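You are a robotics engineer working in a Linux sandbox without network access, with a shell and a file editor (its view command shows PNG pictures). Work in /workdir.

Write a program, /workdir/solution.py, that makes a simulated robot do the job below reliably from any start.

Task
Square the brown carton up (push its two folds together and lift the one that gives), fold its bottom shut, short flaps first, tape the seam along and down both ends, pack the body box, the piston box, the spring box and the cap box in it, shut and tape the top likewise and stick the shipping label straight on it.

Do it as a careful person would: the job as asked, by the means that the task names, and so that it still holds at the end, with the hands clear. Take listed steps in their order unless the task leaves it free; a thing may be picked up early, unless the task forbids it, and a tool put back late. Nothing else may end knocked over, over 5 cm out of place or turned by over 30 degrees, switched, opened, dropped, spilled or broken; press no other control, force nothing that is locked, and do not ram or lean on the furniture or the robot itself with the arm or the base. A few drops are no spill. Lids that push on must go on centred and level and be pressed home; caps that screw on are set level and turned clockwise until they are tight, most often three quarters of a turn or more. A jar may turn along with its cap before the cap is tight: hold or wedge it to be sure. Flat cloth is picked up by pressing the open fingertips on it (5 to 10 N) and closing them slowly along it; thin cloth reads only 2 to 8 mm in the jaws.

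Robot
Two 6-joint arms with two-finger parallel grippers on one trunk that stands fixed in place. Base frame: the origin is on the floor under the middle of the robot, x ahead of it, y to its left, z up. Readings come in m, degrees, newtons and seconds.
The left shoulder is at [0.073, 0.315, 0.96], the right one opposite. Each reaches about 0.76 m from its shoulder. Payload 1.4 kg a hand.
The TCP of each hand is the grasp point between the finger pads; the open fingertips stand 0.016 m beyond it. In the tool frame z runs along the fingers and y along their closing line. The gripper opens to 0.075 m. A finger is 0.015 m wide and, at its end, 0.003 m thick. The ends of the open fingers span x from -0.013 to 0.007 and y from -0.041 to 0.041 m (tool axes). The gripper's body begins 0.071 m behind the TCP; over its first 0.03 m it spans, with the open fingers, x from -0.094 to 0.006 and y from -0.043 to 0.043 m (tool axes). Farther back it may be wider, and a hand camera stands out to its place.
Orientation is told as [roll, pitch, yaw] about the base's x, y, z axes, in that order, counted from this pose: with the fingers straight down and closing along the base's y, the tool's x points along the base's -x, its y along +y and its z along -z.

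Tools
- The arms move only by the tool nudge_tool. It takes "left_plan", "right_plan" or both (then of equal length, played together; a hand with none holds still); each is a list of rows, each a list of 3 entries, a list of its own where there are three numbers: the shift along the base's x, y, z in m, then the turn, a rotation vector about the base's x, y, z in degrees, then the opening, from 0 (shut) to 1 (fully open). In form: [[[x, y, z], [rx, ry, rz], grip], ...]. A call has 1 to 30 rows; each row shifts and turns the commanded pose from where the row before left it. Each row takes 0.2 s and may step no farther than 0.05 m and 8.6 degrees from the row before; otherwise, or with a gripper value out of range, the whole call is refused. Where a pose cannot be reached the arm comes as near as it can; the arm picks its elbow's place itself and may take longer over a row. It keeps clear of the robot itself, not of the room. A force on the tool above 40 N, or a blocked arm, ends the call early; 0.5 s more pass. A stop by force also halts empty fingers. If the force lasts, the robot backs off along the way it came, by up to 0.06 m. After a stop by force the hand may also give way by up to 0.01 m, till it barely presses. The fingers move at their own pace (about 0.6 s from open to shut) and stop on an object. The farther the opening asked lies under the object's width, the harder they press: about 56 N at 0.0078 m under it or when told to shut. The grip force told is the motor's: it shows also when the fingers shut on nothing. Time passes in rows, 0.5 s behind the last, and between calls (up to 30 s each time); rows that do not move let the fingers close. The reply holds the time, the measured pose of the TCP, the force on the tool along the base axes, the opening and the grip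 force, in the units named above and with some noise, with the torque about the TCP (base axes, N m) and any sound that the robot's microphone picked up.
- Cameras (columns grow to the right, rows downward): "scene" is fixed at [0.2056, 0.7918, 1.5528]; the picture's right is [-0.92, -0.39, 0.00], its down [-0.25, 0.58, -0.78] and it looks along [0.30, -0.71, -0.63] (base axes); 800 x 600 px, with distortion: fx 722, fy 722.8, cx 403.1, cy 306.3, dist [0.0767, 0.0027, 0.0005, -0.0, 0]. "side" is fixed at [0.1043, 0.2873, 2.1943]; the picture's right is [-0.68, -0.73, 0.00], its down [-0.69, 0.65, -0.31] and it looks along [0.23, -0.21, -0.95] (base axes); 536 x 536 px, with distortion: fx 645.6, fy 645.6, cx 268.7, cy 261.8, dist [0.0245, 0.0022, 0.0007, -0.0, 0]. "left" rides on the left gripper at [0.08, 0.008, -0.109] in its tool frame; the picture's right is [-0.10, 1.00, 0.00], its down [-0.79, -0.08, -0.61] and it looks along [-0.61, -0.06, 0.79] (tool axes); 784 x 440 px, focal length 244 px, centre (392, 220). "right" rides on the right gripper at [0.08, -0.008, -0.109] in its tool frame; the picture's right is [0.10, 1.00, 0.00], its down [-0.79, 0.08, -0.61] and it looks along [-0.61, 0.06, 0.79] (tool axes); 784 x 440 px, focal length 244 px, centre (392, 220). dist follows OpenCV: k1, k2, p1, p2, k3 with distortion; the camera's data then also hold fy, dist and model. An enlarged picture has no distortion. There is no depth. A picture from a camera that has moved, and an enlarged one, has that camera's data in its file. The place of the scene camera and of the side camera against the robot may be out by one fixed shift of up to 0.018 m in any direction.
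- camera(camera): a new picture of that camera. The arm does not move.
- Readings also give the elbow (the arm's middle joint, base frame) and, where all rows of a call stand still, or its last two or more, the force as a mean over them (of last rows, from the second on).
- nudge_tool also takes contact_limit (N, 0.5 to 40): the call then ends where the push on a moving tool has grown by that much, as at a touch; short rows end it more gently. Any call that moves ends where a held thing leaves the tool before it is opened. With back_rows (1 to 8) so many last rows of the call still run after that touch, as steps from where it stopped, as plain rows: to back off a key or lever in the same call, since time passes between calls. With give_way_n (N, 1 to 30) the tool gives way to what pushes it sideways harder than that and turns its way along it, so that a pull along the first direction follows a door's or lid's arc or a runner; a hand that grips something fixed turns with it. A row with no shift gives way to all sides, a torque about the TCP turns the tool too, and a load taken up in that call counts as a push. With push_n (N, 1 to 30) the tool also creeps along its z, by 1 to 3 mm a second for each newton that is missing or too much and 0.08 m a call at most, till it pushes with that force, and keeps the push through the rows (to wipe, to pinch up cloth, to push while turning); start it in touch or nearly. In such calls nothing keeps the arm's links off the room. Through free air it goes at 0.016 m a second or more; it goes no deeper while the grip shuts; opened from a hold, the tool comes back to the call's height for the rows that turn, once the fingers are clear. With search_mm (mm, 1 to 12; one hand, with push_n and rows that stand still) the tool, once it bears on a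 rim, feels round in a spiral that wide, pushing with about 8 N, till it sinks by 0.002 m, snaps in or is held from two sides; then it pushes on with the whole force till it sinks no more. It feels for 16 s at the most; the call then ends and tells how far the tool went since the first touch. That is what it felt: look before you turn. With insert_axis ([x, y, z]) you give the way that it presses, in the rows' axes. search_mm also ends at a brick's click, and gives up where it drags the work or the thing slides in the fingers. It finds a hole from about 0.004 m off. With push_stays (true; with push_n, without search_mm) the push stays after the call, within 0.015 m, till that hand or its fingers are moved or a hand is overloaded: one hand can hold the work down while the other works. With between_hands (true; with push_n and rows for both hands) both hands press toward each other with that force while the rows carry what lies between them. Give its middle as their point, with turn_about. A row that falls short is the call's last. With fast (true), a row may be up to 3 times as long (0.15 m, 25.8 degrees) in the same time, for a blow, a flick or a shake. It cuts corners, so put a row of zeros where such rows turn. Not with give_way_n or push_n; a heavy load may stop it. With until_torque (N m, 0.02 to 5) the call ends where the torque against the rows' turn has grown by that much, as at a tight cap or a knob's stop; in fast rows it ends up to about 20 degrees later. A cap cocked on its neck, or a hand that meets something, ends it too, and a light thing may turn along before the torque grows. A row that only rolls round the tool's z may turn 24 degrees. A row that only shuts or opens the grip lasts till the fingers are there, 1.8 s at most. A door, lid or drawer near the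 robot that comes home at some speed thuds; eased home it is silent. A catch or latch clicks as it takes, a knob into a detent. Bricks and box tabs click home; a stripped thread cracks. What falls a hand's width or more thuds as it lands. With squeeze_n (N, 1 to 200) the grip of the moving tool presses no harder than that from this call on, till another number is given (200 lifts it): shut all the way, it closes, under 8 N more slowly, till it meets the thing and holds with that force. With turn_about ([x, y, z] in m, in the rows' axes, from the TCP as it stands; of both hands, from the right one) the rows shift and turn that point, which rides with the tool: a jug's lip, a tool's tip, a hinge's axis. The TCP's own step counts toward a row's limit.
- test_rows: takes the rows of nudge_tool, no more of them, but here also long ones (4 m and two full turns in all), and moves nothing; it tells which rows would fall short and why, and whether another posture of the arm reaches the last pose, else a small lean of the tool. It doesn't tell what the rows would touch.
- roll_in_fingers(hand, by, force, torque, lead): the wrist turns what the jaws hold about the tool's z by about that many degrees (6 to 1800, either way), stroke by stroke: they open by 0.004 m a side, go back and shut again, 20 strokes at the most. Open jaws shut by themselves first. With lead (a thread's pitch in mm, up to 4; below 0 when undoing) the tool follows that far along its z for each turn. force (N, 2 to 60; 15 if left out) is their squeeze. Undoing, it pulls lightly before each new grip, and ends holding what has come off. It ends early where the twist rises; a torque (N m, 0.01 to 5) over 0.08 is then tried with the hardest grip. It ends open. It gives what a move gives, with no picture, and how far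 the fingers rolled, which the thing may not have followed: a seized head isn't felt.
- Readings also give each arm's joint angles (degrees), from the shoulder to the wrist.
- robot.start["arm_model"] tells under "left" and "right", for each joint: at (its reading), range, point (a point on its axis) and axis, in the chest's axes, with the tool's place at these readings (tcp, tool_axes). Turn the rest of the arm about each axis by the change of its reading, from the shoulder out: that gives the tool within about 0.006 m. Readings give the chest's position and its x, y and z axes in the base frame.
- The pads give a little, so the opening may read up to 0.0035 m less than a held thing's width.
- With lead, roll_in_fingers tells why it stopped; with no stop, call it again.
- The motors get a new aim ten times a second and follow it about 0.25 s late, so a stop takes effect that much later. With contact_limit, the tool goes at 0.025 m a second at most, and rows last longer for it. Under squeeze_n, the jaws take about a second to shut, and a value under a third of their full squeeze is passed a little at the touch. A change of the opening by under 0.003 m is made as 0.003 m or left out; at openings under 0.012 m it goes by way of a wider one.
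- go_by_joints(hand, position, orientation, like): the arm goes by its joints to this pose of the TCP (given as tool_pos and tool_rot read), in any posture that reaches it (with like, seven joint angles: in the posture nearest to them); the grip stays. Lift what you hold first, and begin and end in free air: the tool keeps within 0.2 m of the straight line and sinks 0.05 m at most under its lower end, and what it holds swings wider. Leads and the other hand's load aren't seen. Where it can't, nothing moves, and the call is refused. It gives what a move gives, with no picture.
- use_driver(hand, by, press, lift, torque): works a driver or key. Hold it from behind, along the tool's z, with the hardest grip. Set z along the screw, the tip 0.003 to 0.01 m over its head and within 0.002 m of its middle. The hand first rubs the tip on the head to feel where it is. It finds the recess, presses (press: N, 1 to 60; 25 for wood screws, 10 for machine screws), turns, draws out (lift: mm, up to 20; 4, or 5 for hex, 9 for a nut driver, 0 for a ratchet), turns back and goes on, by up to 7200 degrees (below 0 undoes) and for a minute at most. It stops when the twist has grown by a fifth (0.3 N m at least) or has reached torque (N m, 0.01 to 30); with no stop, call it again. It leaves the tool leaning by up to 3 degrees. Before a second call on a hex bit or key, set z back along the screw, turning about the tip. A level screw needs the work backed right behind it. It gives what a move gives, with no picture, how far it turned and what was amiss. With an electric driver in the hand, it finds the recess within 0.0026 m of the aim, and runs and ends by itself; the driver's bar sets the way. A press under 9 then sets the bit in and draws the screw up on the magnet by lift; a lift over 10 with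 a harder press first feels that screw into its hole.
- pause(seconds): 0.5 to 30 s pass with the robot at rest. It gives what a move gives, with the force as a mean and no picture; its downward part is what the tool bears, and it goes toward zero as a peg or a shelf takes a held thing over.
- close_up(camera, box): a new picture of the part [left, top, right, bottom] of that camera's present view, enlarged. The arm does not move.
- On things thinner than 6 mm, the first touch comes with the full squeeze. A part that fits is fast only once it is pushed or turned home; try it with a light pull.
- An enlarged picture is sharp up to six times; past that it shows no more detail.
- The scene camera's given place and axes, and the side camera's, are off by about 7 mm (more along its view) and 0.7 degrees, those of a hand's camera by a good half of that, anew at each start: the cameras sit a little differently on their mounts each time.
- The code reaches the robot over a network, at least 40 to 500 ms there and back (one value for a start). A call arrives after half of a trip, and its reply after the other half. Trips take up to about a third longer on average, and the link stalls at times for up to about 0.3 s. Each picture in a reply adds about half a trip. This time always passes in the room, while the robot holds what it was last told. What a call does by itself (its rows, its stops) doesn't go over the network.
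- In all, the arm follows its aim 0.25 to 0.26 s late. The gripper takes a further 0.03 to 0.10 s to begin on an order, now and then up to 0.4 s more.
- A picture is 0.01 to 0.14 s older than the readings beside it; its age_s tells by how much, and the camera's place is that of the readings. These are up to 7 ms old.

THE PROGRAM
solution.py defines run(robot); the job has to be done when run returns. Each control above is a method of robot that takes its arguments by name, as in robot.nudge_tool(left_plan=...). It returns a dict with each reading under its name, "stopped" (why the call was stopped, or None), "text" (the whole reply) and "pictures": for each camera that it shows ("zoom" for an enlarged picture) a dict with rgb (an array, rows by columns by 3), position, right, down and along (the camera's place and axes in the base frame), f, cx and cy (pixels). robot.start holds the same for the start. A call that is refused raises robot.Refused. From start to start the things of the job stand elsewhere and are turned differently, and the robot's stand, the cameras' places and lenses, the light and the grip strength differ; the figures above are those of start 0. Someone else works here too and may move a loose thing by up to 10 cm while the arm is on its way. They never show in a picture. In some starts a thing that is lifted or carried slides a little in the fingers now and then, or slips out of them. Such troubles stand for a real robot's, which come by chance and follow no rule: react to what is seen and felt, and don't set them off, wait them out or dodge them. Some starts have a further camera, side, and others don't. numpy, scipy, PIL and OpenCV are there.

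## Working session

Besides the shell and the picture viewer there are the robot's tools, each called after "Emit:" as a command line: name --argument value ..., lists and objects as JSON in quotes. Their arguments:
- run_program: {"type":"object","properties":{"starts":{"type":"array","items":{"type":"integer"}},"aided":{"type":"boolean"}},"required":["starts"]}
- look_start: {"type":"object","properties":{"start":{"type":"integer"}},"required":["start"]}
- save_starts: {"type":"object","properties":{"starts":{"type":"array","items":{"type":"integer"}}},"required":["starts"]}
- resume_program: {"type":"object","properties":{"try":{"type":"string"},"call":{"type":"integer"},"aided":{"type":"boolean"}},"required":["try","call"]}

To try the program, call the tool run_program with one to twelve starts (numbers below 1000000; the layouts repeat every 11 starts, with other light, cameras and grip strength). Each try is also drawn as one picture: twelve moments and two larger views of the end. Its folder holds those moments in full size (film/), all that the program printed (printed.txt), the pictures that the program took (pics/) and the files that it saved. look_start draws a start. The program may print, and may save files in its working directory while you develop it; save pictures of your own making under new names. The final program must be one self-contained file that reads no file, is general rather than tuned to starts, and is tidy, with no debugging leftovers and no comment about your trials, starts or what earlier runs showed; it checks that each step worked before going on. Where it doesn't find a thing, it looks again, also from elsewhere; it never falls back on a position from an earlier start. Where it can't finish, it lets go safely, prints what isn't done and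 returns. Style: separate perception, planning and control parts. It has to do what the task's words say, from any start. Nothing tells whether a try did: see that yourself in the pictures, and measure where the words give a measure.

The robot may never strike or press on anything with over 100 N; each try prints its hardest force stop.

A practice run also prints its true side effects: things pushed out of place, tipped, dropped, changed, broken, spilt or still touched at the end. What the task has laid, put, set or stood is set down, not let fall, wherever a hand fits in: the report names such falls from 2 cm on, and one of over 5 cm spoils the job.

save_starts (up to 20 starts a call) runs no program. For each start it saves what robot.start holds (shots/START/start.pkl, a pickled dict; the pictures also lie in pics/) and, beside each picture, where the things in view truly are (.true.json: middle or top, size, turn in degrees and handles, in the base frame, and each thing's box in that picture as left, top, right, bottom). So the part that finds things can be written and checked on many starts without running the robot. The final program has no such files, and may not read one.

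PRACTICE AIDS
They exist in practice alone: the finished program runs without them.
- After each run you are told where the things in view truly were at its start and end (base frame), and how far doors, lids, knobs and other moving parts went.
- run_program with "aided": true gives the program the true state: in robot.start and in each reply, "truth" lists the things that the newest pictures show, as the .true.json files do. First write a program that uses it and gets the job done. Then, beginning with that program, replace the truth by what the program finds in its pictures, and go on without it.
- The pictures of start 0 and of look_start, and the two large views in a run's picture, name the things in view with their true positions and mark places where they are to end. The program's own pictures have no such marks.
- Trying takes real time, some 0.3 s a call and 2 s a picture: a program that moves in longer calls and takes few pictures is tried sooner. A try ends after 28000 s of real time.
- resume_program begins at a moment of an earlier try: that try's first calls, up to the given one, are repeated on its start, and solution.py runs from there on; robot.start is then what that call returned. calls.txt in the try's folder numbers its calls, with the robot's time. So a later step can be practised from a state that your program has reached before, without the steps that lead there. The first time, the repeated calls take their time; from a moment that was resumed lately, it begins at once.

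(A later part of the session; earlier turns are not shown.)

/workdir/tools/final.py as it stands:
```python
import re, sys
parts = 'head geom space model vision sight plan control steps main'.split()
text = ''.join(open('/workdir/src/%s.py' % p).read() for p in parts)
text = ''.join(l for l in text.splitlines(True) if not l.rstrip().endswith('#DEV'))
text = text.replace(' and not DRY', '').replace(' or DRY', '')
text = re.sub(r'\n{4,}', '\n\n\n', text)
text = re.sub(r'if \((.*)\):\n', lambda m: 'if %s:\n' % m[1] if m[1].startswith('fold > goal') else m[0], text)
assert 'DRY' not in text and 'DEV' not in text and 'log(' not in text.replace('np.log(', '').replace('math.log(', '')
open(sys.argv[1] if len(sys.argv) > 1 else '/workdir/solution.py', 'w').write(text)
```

```bash
cd /workdir && mkdir -p old/v75 && cp src/*.py old/v75/ && python3 tools/final.py tmp/final.py && wc tmp/final.py && cat > tools/lint.py <<'E'
import ast, sys, builtins, collections, re
src = open(sys.argv[1]).read(); tree = ast.parse(src)
words = collections.Counter(re.findall(r'[A-Za-z_]\w*', src))
defs = []
for n in ast.walk(tree):
    if isinstance(n, (ast.FunctionDef, ast.ClassDef)): defs.append((n.name, n.lineno))
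    if isinstance(n, ast.Name) and isinstance(n.ctx, ast.Store): defs.append((n.id, n.lineno))
    if isinstance(n, ast.Attribute) and isinstance(n.ctx, ast.Store): defs.append((n.attr, n.lineno))
    if isinstance(n, (ast.Import, ast.ImportFrom)): defs += [((a.asname or a.name).split('.')[0], n.lineno) for a in n.names]
print('once only:', [(d, l) for d, l in defs if words[d] == 1 and not d.startswith('__')])
for f in ast.walk(tree):
    if isinstance(f, ast.FunctionDef):
        loads = {n.id for n in ast.walk(f) if isinstance(n, ast.Name) and isinstance(n.ctx, ast.Load)}
        stores = {n.id for n in ast.walk(f) if isinstance(n, ast.Name) and isinstance(n.ctx, ast.Store)} | {a.arg for a in f.args.args}
        un = stores - loads - {'_', 'self', 'cls'}
        if un: print('unused in', f.name, f.lineno, un)
known = {d for d, _ in defs} | set(dir(builtins)) | {a.arg for f in ast.walk(tree) if isinstance(f, (ast.FunctionDef, ast.Lambda)) for a in f.args.args + f.args.kwonlyargs + [x for x in (f.args.vararg, f.args.kwarg) if x]} | {h.name for h in ast.walk(tree) if isinstance(h, ast.ExceptHandler)}
print('undefined:', {(n.id) for n in ast.walk(tree) if isinstance(n, ast.Name) and isinstance(n.ctx, ast.Load) and n.id not in known})
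attrs = {n.attr for n in ast.walk(tree) if isinstance(n, ast.Attribute) and isinstance(n.ctx, ast.Load)}
print('attrs stored only:', {n.attr for n in ast.walk(tree) if isinstance(n, ast.Attribute) and isinstance(n.ctx, ast.Store)} - attrs)
print('longest', sorted(((len(l), i + 1) for i, l in enumerate(src.splitlines())), reverse=True)[:8], 'over 150:', sum(len(l) > 150 for l in src.splitlines()))
E
python3 tools/lint.py tmp/final.py; sed -n 1,560p tmp/final.py | head -c 29000
```

```text
  3046  18727 156214 tmp/final.py
once only: []
unused in plan_gun_stand 1130 {'mark'}
unused in plan_gun_turn 1143 {'mark'}
unused in plan_blank 1172 {'mark'}
unused in plan_goods_turn 1532 {'mark'}
unused in plan_look 1827 {'mark'}
unused in plan 1087 {'mark'}
unused in plan 1211 {'mark'}
unused in plan 1432 {'mark'}
unused in plan 1455 {'mark'}
unused in stages 1642 {'last'}
unused in contact 1649 {'fold'}
unused in plan 1683 {'mark'}
unused in place 1737 {'mark'}
unused in plan 1800 {'mark'}
unused in place 1807 {'mark'}
undefined: set()
attrs stored only: set()
longest [(165, 2848), (164, 1354), (163, 2943), (161, 919), (160, 2859), (160, 1793), (160, 1689), (159, 1519)] over 150: 16
"""Square a carton up, shut and tape its bottom, pack four boxes in it, shut and tape its top, and label it.

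Geometry and the models of the arms and the things come first. Perception fits these models to the pictures,
planning chooses grasps, places and ways within the arms' reach, and control plays them and checks each step.
Lengths are in metres, angles in degrees and forces in newtons.
"""
import itertools
import math
import numpy as np
import cv2
from scipy.spatial.transform import Rotation

# ---------------------------------------------------------------------------
# Geometry
# ---------------------------------------------------------------------------

X, Y, Z = np.eye(3)
TOOL_DOWN = np.diag([-1.0, 1.0, -1.0])


def vec(*values):
    return np.array(values, float)


def unit(v):
    v = np.asarray(v, float)
    return v / math.sqrt(v @ v)


def cross(a, b):
    return vec(a[1] * b[2] - a[2] * b[1], a[2] * b[0] - a[0] * b[2], a[0] * b[1] - a[1] * b[0])


def rot(axis, degrees):
    return cv2.Rodrigues(unit(axis) * math.radians(degrees))[0]


def rotvec(matrix):
    """Rotation vector of a matrix, in degrees."""
    return np.degrees(Rotation.from_matrix(matrix).as_rotvec())


def from_rotvec(degrees):
    return cv2.Rodrigues(np.radians(np.asarray(degrees, float)))[0]


def wrap(degrees, period=360.0):
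    return (degrees + period / 2) % period - period / 2


def heading(v):
    return math.degrees(math.atan2(v[1], v[0]))


def level(degrees):
    return vec(math.cos(math.radians(degrees)), math.sin(math.radians(degrees)), 0)


class Pose:
    """A rigid placement: position p and rotation matrix R."""

    def __init__(self, p=(0, 0, 0), R=None):
        self.p = np.array(p, float)
        self.R = np.eye(3) if R is None else np.array(R, float)

    def __mul__(self, other):
        if isinstance(other, Pose):
            return Pose(self.p + self.R @ other.p, self.R @ other.R)
        return np.asarray(other, float) @ self.R.T + self.p

    def inv(self):
        return Pose(-self.R.T @ self.p, self.R.T)

    def shifted(self, shift):
        return Pose(self.p + np.asarray(shift, float), self.R)

    def backed(self, distance):
        """The same pose, drawn back along its own z."""
        return self.shifted(-distance * self.R[:, 2])

    def turned(self, axis, degrees, about=None):
        turn = rot(axis, degrees)
        about = self.p if about is None else np.asarray(about, float)
        return Pose(about + turn @ (self.p - about), turn @ self.R)

    def toward(self, other, share):
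        turn = from_rotvec(share * rotvec(other.R @ self.R.T))
        return Pose(self.p + share * (other.p - self.p), turn @ self.R)

    def gap(self, other):
        """Distance (m) and angle (degrees) to another pose."""
        return np.linalg.norm(other.p - self.p), np.linalg.norm(rotvec(other.R @ self.R.T))

    def __repr__(self):
        return 'Pose(%s, %s)' % (np.round(self.p, 4).tolist(), np.round(to_rpy(self.R), 1).tolist())


def nudged(pose, values):
    """A pose shifted by the first three values and turned by the rotation vector in the last three."""
    return Pose(pose.p + values[:3], from_rotvec(values[3:6]) @ pose.R)


def slid(pose, x, y, yaw):
    return nudged(pose, vec(x, y, 0, 0, 0, yaw))


def from_rpy(rpy):
    return Rotation.from_euler('xyz', rpy, degrees=True).as_matrix() @ TOOL_DOWN


def to_rpy(R):
    return Rotation.from_matrix(R @ TOOL_DOWN).as_euler('xyz', degrees=True)


def axes_zx(z, x):
    """Axes with this z, and x as near to the given direction as it can be."""
    z = unit(z)
    x = unit(np.asarray(x, float) - z * np.dot(x, z))
    return np.column_stack([x, cross(z, x), z])


def axes_zy(z, y):
    z = unit(z)
    y = unit(np.asarray(y, float) - z * np.dot(y, z))
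    return np.column_stack([cross(y, z), y, z])


def aim(yaw, lean=0.0, roll=0.0):
    """Tool axes: fingers down, then leaning out by `lean` toward `yaw`, rolled about their own line."""
    return rot(Z, yaw) @ rot(Y, -lean) @ TOOL_DOWN @ rot(Z, roll)


# ---------------------------------------------------------------------------
# Kinematics
# ---------------------------------------------------------------------------

SIDE = {'left': 1.0, 'right': -1.0}
OTHER = {'left': 'right', 'right': 'left'}
SHOULDER_Z = 0.96
UPPER_ARM, FOREARM, FOREARM_RISE, WRIST, HAND, FINGER_OFFSET = 0.264, 0.245, 0.06, 0.074, 0.1663, 0.044
JOINT_RANGE = np.array([[-148, 173], [-88, 118], [2, 175], [-88, 88], [2, 178], [-118, 118]], float)


def arm_base(hand):
    return vec(0.06, 0.3 * SIDE[hand], SHOULDER_Z)


def chain(hand, q):
    """The tool's pose, and a point on each joint's axis with that axis, at these joint angles."""
    side = SIDE[hand]
    yaw, upper, fore, pitch = np.radians([-side * q[0], q[1], q[1] + q[2] - 90, q[1] + q[2] + q[3] - 90])
    out, across = vec(math.cos(yaw), math.sin(yaw), 0), vec(-math.sin(yaw), math.cos(yaw), 0)

    def ahead(angle):
        return math.cos(angle) * out - math.sin(angle) * Z

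    def above(angle):
        return math.sin(angle) * out + math.cos(angle) * Z

    shoulder = arm_base(hand) + 0.02 * out
    elbow = shoulder + UPPER_ARM * above(upper)
    forearm = elbow + FOREARM * ahead(fore) + FOREARM_RISE * above(fore)
    along, up = ahead(pitch), above(pitch)
    wrist = forearm + WRIST * along
    swing, roll = math.radians(side * (q[4] - 90)), math.radians(-side * q[5])
    z = math.cos(swing) * along + math.sin(swing) * across
    sideways = math.cos(swing) * across - math.sin(swing) * along
    x = math.sin(roll) * sideways - math.cos(roll) * up
    y = math.cos(roll) * sideways + math.sin(roll) * up
    tool = Pose(wrist + HAND * z + FINGER_OFFSET * x, np.array([x, y, z]).T)
    points = np.array([arm_base(hand), shoulder, elbow, forearm, wrist, wrist])
    return tool, points, np.array([-side * Z, across, across, across, side * up, -side * z])


def forward(hand, q):
    return chain(hand, q)[0]


def inverse(hand, pose):
    """Joint angles (elbow up) for a tool pose, and their least distance from a limit in degrees."""
    side = SIDE[hand]
    w = pose.p - FINGER_OFFSET * pose.R[:, 0] - HAND * pose.R[:, 2] - arm_base(hand)
    yaw = math.atan2(w[1], w[0])
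    c, s = math.cos(yaw), math.sin(yaw)
    local = np.array([[c, s, 0], [-s, c, 0], [0, 0, 1]]) @ pose.R
    z = local[:, 2]
    swing = math.asin(max(-1.0, min(1.0, z[1])))
    pitch = math.atan2(-z[2], z[0])
    if pitch < -math.pi / 2:
        pitch += 2 * math.pi
    r = math.hypot(w[0], w[1]) - 0.02 - WRIST * math.cos(pitch)
    h = w[2] + WRIST * math.sin(pitch)
    fore = math.hypot(FOREARM, FOREARM_RISE)
    cosine = (r * r + h * h - UPPER_ARM ** 2 - fore ** 2) / (2 * UPPER_ARM * fore)
    bend = math.acos(max(-1.0, min(1.0, cosine)))
    q2 = math.atan2(r, h) - math.atan2(fore * math.sin(bend), UPPER_ARM + fore * math.cos(bend))
    q3 = bend + math.atan2(FOREARM_RISE, FOREARM)
    q4 = pitch - q2 - (q3 - math.pi / 2)
    down = vec(-math.sin(pitch), 0, -math.cos(pitch))
    roll = math.atan2(np.dot(cross(down, local[:, 0]), z), np.dot(down, local[:, 0]))
    q = np.degrees([-side * yaw, q2, q3, q4, math.pi / 2 + side * swing, -side * roll])
    q[3] = wrap(q[3])
    margin = min(np.min(q - JOINT_RANGE[:, 0]), np.min(JOINT_RANGE[:, 1] - q), math.degrees(bend) - 8)
    if cosine > 1:
        margin = min(margin, -8 - 200 * (cosine - 1))
    return q, margin


def true_joints(hand, told, offset):
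    """The joint angles behind a pose that the motors tell. The offset holds six angles and a shift."""
    return inverse(hand, told.shifted(offset[6:]))[0] + offset[:6]


def told_pose(hand, q, offset):
    """The pose to order for these joint angles, within the motors' ranges."""
    q = inverse(hand, forward(hand, q - offset[:6]).shifted(-offset[6:]))[0]
    return forward(hand, np.clip(q, JOINT_RANGE[:, 0] + 0.5, JOINT_RANGE[:, 1] - 0.5))


JOINT_STIFFNESS = np.array([80.0, 80.0, 80.0, 10.0, 10.0, 10.0])


def jacobian(hand, q, point):
    """Shift of a point fixed in the tool (rows 0-2) and turn (rows 3-5) for each radian of each joint."""
    tool, points, axes = chain(hand, q)
    return np.vstack([np.cross(axes, tool * point - points).T, axes.T])


# ---------------------------------------------------------------------------
# Planning: room for the arms
# ---------------------------------------------------------------------------

TABLE_Z = 0.74
FULL_OPENING = 0.075
FINGERTIP = vec(0, 0, 0.016)

# Spheres (x, y, z in the tool's axes, radius) that stand for one shut finger and for the rest of the hand.
FINGER_SPHERES = np.array([
    [0.0005, 0.001, 0.010, 0.006], [-0.005, 0.001, -0.002, 0.010], [-0.007, 0.003, -0.023, 0.013], [-0.027, 0.003, -0.025, 0.010],
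    [-0.008, 0.011, -0.052, 0.015], [-0.040, 0.010, -0.046, 0.014], [-0.063, 0.012, -0.056, 0.013], [-0.084, 0.013, -0.063, 0.012]])
PALM_SPHERES = np.array([
    [-0.012, 0.026, -0.078, 0.020], [-0.012, -0.026, -0.078, 0.020], [-0.076, 0.026, -0.078, 0.020],
    [-0.076, -0.026, -0.078, 0.020], [-0.046, 0, -0.098, 0.042], [-0.044, 0, -0.135, 0.034],
    [0.010, 0, -0.123, 0.012], [0.048, 0, -0.123, 0.012], [0.087, 0, -0.121, 0.023]])
LINK_SHARES = np.array([(1 - s) * np.eye(4)[i] + s * np.eye(4)[i + 1]
                        for i, n in enumerate((5, 6, 2)) for s in np.linspace(0, 1, n + 1)[1:]])
LINKS = len(LINK_SHARES) + 1
FINGERS = slice(LINKS + len(PALM_SPHERES), LINKS + len(PALM_SPHERES) + 2 * len(FINGER_SPHERES))
KNUCKLES = FINGERS.start + np.flatnonzero(np.tile(FINGER_SPHERES[:, 2] < -0.02, 2))


class Box:
    """A block in the room: its middle and axes, and its half sizes."""

    def __init__(self, frame, half):
        self.frame, self.half = frame, np.array(half, float)

    def moved(self, pose):
        return Box(pose * self.frame, self.half)

    def corners(self):
        return self.frame * (self.half * np.array([(x, y, z) for x in (-1, 1) for y in (-1, 1) for z in (-1, 1)]))


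class Room:
    """A set of blocks to keep clear of."""

    def __init__(self, boxes, base=None):
        parts = [np.array(part) for part in zip(*[([box.frame.p], box.frame.R, [box.half]) for box in boxes])]
        if base is not None:
            parts = [np.concatenate(pair) for pair in zip(parts, (base.middles, base.axes, base.halves))]
        self.middles, self.axes, self.halves = parts

    def plus(self, boxes):
        return Room(boxes, self)

    def gap(self, spheres):
        """Least gap between the spheres and the blocks."""
        over = np.abs((spheres[:, :3] - self.middles) @ self.axes) - self.halves
        outside = np.sqrt((np.maximum(over, 0) ** 2).sum(axis=2)) + np.minimum(over.max(axis=2), 0)
        return (outside - spheres[:, 3]).min()


TABLE = Box(Pose((0.7, 0, TABLE_Z - 0.2)), (0.5, 1.2, 0.2))
TRUNK = [Box(Pose((0, 0, 0.70)), (0.137, 0.447, 0.232)), Box(Pose((-0.02, 0, 1.4)), (0.07, 0.07, 0.5))]


def hand_spheres(opening=0.0, held=None):
    """The hand at this opening (m), with the spheres of what it holds, in the tool's axes."""
    finger = FINGER_SPHERES + (0, opening / 2, 0, 0)
    return np.vstack([PALM_SPHERES, finger, finger * (1, -1, 1, 1)] + ([] if held is None else [held]))


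SHUT_HAND, OPEN_HAND = hand_spheres(), hand_spheres(FULL_OPENING)


def arm_spheres(hand, q, shape=SHUT_HAND):
    """Spheres (x, y, z, radius) that stand for the arm and its hand at these joint angles."""
    tool, points, axes = chain(hand, q)
    spheres = np.empty((LINKS + len(shape), 4))
    spheres[:LINKS - 1, :3], spheres[:LINKS, 3] = LINK_SHARES @ points[1:5], 0.044
    spheres[LINKS - 1, :3] = points[4] + 0.048 * SIDE[hand] * axes[4]
    spheres[LINKS:, :3], spheres[LINKS:, 3] = tool * shape[:, :3], shape[:, 3]
    return spheres


def clearance(a, b):
    """Least gap between two sets of spheres."""
    return (np.sqrt(((a[:, None, :3] - b[None, :, :3]) ** 2).sum(axis=2)) - a[:, None, 3] - b[None, :, 3]).min()


def ease(room, left=None, right=None, shapes=None, fingers=None, apart=0.035):
    """How freely the arms stand at these poses: 1 is ample, 0 is just enough.

    The fingers, which are meant to touch the work, are only kept clear of the room `fingers`."""
    marks, arms = [], []
    for hand, pose in (('left', left), ('right', right)):
        if pose is not None:
            q, margin = inverse(hand, pose)
            spheres = arm_spheres(hand, q, (shapes or {}).get(hand, SHUT_HAND))
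            marks += [(margin - 4) / 14, (room.gap(spheres[7:FINGERS.start]) - 0.005) / 0.025,
                      (room.gap(spheres[KNUCKLES]) + 0.001) / 0.008]
            if len(spheres) > FINGERS.stop and fingers is not None:
                marks.append((fingers.gap(spheres[FINGERS.stop:]) - 0.005) / 0.02)
            if fingers is not None:
                marks.append(fingers.gap(spheres[FINGERS]) / 0.015)
            spheres[FINGERS, 3] -= 0.008
            arms.append(spheres)
    if len(arms) == 2:
        marks.append((clearance(*arms) - apart) / 0.04)
    return blend(marks)


def blend(marks):
    """One mark for many: a little under the least of them."""
    marks = np.asarray(marks, float)
    return marks.min() - math.log(np.exp(8 * (marks.min() - marks)).sum()) / 8


def best(score, bounds, rounds=30, tries=2, enough=0.8, near=None):
    """The parameters within the bounds that score highest, by an evolution strategy, and their score. It can start near a guess."""
    low, high = np.array(bounds, float).T
    chance, count = np.random.default_rng(0), 12 + 3 * len(low)
    weights = np.log(count // 3 + 0.5) - np.log(np.arange(count // 3) + 1)
    weights /= weights.sum()
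    top, top_mark = None, -np.inf
    for _ in range(tries):
        middle, spread = (np.full(len(low), 0.5), np.eye(len(low)) * 0.09) if near is None else ((near - low) / (high - low), np.eye(len(low)) * 0.03)
        for k in range(rounds):
            trials = middle + chance.normal(size=(count * (1 if k else 3), len(low))) @ np.linalg.cholesky(spread).T
            trials = np.clip(trials, 0, 1)
            marks = np.array([score(*(low + trial * (high - low))) for trial in trials])
            order = np.argsort(-marks)[:len(weights)]
            if marks[order[0]] > top_mark:
                top, top_mark = trials[order[0]], marks[order[0]]
            steps = trials[order] - middle
            middle, spread = middle + weights @ steps, 0.65 * spread + 0.35 * (steps.T * weights) @ steps
            if k > 4 and marks[order[0]] - marks[order[-1]] < 0.015:
                break
        if top_mark > enough:
            break
    return low + top * (high - low), top_mark


def standing_off(room, hand, pose, shift, shape=SHUT_HAND):
    """A free pose for the hand, as near as may be to this pose shifted."""
    def score(*values):
        free = ease(room, **{hand: nudged(pose.shifted(shift), values)}, shapes={hand: shape}, fingers=room)
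        return blend([free, 0.5]) - 15 * np.linalg.norm(values[:3]) - 0.02 * np.linalg.norm(values[3:])

    values, mark = best(score, [(-0.025, 0.025)] * 3 + [(-15, 15)] * 3, 10, 1)
    return nudged(pose.shifted(shift), values if mark > score(*[0] * 6) else [0] * 6)


def sweep(stations, step=7.0):
    """Joint angles along straight lines between these, no farther apart than the step."""
    out = [stations[0]]
    for a, b in zip(stations, stations[1:]):
        n = max(1, math.ceil(np.abs((b - a) * (1.5, 1.5, 1.3, 1, 1, 0.7)).max() / step))
        out += [a + (b - a) * (i + 1) / n for i in range(n)]
    return out


def route(hand, start, goal, room, shape, other):
    """Joint angles for a way through free air past the room and the other arm's spheres, and its least gap."""
    def gap(q):
        spheres = arm_spheres(hand, q, shape)
        return min(room.gap(spheres[7:]), clearance(spheres, other) - 0.025)

    ends = [inverse(hand, pose)[0] for pose in (start, goal)]
    slack = [max(0.0, 0.025 - gap(q)) for q in ends]

    def least(stations):
        way = sweep(stations)
        spare = [max(s * max(0.0, 1 - np.abs(q - end).max() / 14) for s, end in zip(slack, ends)) for q in way]
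        return min(gap(q) + s for q, s in zip(way, spare))

    def detour(*p):
        vias = [inverse(hand, Pose(pose.p + p[i:i + 3], pose.toward(far, p[i + 3]).R))
                for pose, far, i in ((start, goal, 0), (goal, start, 4))]
        return [ends[0], vias[0][0], vias[1][0], ends[1]], min(vias[0][1], vias[1][1])

    def score(*p):
        stations, margin = detour(*p)
        if margin < -10:
            return margin / 14 - 5
        return blend([(margin - 4) / 8, least(stations) / 0.02, 1.4]) - 5e-4 * np.abs(np.diff(stations, axis=0)).sum()

    stations = ends
    if least(stations) < 0.02:
        values, _ = best(score, [(-0.14, 0.1), (-0.16, 0.16), (-0.02, 0.2), (0, 0.5)] * 2, 8, 2, 0.4)
        if detour(*values)[1] > 2:
            stations = max(stations, detour(*values)[0], key=least)
    return sweep(stations), least(stations)


# ---------------------------------------------------------------------------
# The things of the job
# ---------------------------------------------------------------------------

CARD = 0.004
LENGTH, WIDTH, DEPTH, FLAP = 0.21, 0.15, 0.096, 0.076
SHORT_INSET, FLAP_GAP = 0.004, 0.0025
GOODS = {'body box': 'red', 'piston box': 'green', 'spring box': 'yellow', 'cap box': 'blue'}
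GOODS_HALF = vec(0.024, 0.044, 0.017)
FLAPS = list(itertools.product(('front', 'back', 'left', 'right'), (-1, 1)))


def wall_frames(opening):
    """Each wall's middle on its inner face, in the carton's axes: x round the tube, y along it, z inward.

    The carton's axes lie in the middle of its front wall, whose bottom flap is at -y and whose inside faces +z."""
    up = vec(math.cos(math.radians(opening)), 0, math.sin(math.radians(opening)))
    a, b = vec(-LENGTH / 2, 0, CARD / 2), vec(LENGTH / 2, 0, CARD / 2)
    return {'front': Pose((a + b) / 2), 'right': Pose(b + WIDTH / 2 * up, rot(Y, -opening)),
            'back': Pose((a + b) / 2 + WIDTH * up, rot(Y, 180)), 'left': Pose(a + WIDTH / 2 * up, rot(Y, 180 - opening))}


def carton_boxes(pose, opening, flaps):
    """The walls and flaps as blocks. `flaps` gives the inward fold of each (wall, end); the bottom end is -1."""
    boxes = {}
    for wall, frame in wall_frames(opening).items():
        short = wall in ('left', 'right')
        half_span, half_depth = (WIDTH if short else LENGTH) / 2, DEPTH / 2 - SHORT_INSET * short
        frame = pose * frame
        boxes[wall] = Box(frame * Pose((0, 0, -CARD / 2)), (half_span, half_depth, CARD / 2))
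        for end in (-1, 1):
            hinge = frame * Pose((0, end * half_depth, 0), rot(X, end * flaps.get((wall, end), 0.0)))
            boxes[wall, end] = Box(hinge * Pose((0, end * FLAP / 2, -CARD / 2)), (half_span - FLAP_GAP, FLAP / 2, CARD / 2))
    return boxes


TRAY_HALF = vec(0.095, 0.125, 0.0055)
FEEDER_HALF = vec(0.06, 0.059, 0.0375)
LABEL_HALF = vec(0.038, 0.057, 0.0003)
GUN_HEIGHT = 0.029
ROLL, ROLLER, HANDLE = vec(0.0355, 0.009, 0), vec(0.142, -0.052, 0), vec(-0.0895, -0.018, 0)


def gun_boxes(pose):
    """The tape gun as blocks. Its axes: x from the handle to the nose, z along the axle of the roll."""
    roll = [Box(Pose(ROLL, rot(Z, angle)), (0.052, 0.030, GUN_HEIGHT)) for angle in (0, 60, 120)]
    nose = Box(Pose((0.115, -0.032, 0), rot(Z, -35)), (0.045, 0.015, GUN_HEIGHT))
    return [box.moved(pose) for box in roll + [nose, Box(Pose(HANDLE), (0.0625, 0.011, 0.017))]]


def disc(middle, radius, half_height):
    """Blocks that together make an upright cylinder."""
    return [Box(Pose(middle, rot(Z, angle)), (0.99 * radius, 0.267 * radius, half_height)) for angle in range(0, 180, 30)]


# How the things look: blocks in their own axes, each with its colour.
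LOOKS = {name: [(Box(Pose(), GOODS_HALF), colour), (Box(Pose(GOODS_HALF * Z), (0.02, 0.022, 0.0002)), 'white')] for name, colour in GOODS.items()}
LOOKS['tray'] = [(Box(Pose(), TRAY_HALF), 'dark')]
LOOKS['label'] = [(Box(Pose((0, 0.03, -0.038)), FEEDER_HALF - (0.001, 0.005, 0)), 'dark'), (Box(Pose(), LABEL_HALF), 'white')]
LOOKS['gun'] = ([(box, 'brown') for box in disc(ROLL, 0.0535, 0.025)] + [(box, 'red') for box in disc(ROLL + 0.025 * Z, 0.035, 0.001)]
                + [(Box(Pose(HANDLE), (0.064, 0.0096, 0.015)), 'red'), (Box(Pose((0.112, -0.032, 0), rot(Z, -35)), (0.04, 0.012, 0.025)), None)])
HEIGHTS = {'carton': CARD / 2, 'tray': TRAY_HALF[2], 'label': 0.0755, 'gun': GUN_HEIGHT, **dict.fromkeys(GOODS, 0.005 + GOODS_HALF[2])}


def looks(name, pose, opening, flaps):
    if name == 'carton':
        return [(box, 'brown') for box in carton_boxes(pose, opening, flaps).values()]
    return [(box.moved(pose), colour) for box, colour in LOOKS[name]]


class World:
    """What is known of the things on the bench, and the room that they leave to the arms."""

    def __init__(self):
        self.carton = self.gun = self.gun_home = self.label = self.tray = self.edge = None
        self.goods, self.opening, self.flaps = {}, 2.0, {}

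    def things(self):
        things = {'carton': self.carton, 'gun': self.gun, 'label': self.label, 'tray': self.tray, **self.goods}
        return {name: pose for name, pose in things.items() if pose is not None}

    def note(self, name, pose):
        if name in GOODS:
            self.goods[name] = pose
        else:
            setattr(self, name, pose)

    def looks(self, name, pose):
        return looks(name, pose, self.opening, self.flaps)

    def standing(self):
        return abs(self.carton.R[2, 1]) > 0.7

    def holds(self, name):
        """Whether this box lies in the carton."""
        x, _, z = self.carton.inv() * self.goods[name].p
        return abs(x) < LENGTH / 2 and 0 < z < WIDTH

    def slack(self):
        """By how many degrees the carton's opening may change unnoticed."""
        return 0.2 if self.flaps.get(('front', -1), 0) > 70 else 3.0 if self.standing() else 10.0

    def fixtures(self):
        """What stays in place, with the board behind the bench's working part and the basket and the wall to its right."""
        (x, y, _), feeder = self.tray.p, self.label
        board = Box(Pose((x + 0.25, y - 0.30, TABLE_Z), rot(Y, 25)) * Pose((0.05, 0, 0.18)), (0.05, 0.26, 0.19))
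        basket = Box(Pose((x + 0.215, y - 0.795, TABLE_Z)), (0.125, 0.15, 0.08))
        wall = Box(Pose((0.5, feeder.p[1] - 0.42, 1.0)), (1, 0.2, 1))
        return TRUNK + [board, basket, wall, Box(self.tray, TRAY_HALF), Box(feeder * Pose((0, 0.013, -0.0375)), FEEDER_HALF + (0, 0.013, 0))]

    def clutter(self, gun=True):
        return self.fixtures() + [Box(pose, GOODS_HALF) for pose in self.goods.values()] + (gun_boxes(self.gun) if gun and self.gun else [])

    def carton_boxes(self):
        return list(carton_boxes(self.carton, self.opening, self.flaps).values())

    def room(self, gun=True):
        return Room([TABLE] + self.clutter(gun) + self.carton_boxes())


# ---------------------------------------------------------------------------
# Perception: pictures and outlines
# ---------------------------------------------------------------------------

# Colours by their tint (log red/green, log green/blue, against white): hue in degrees, its tolerance, least strength.
COLOURS = {'brown': (55, 17, 0.19), 'tape': (56, 12, 0.54), 'red': (3, 20, 0.42), 'green': (146, 28, 0.27),
           'yellow': (79, 11, 0.5), 'blue': (-132, 28, 0.3)}


def ramp(values, width):
    return np.clip(values / width + 0.5, 0, 1)


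def nearest_axes(matrix):
    u, _, v = np.linalg.svd(matrix)
    return u @ v


def picture_pose(picture):
    return Pose(picture['position'], nearest_axes(np.array([picture[k] for k in ('right', 'down', 'along')], float).T))


class View:
    """A picture, with the place and axes (right, down, along) of its camera and the spheres of the arms that hide parts of it."""
```

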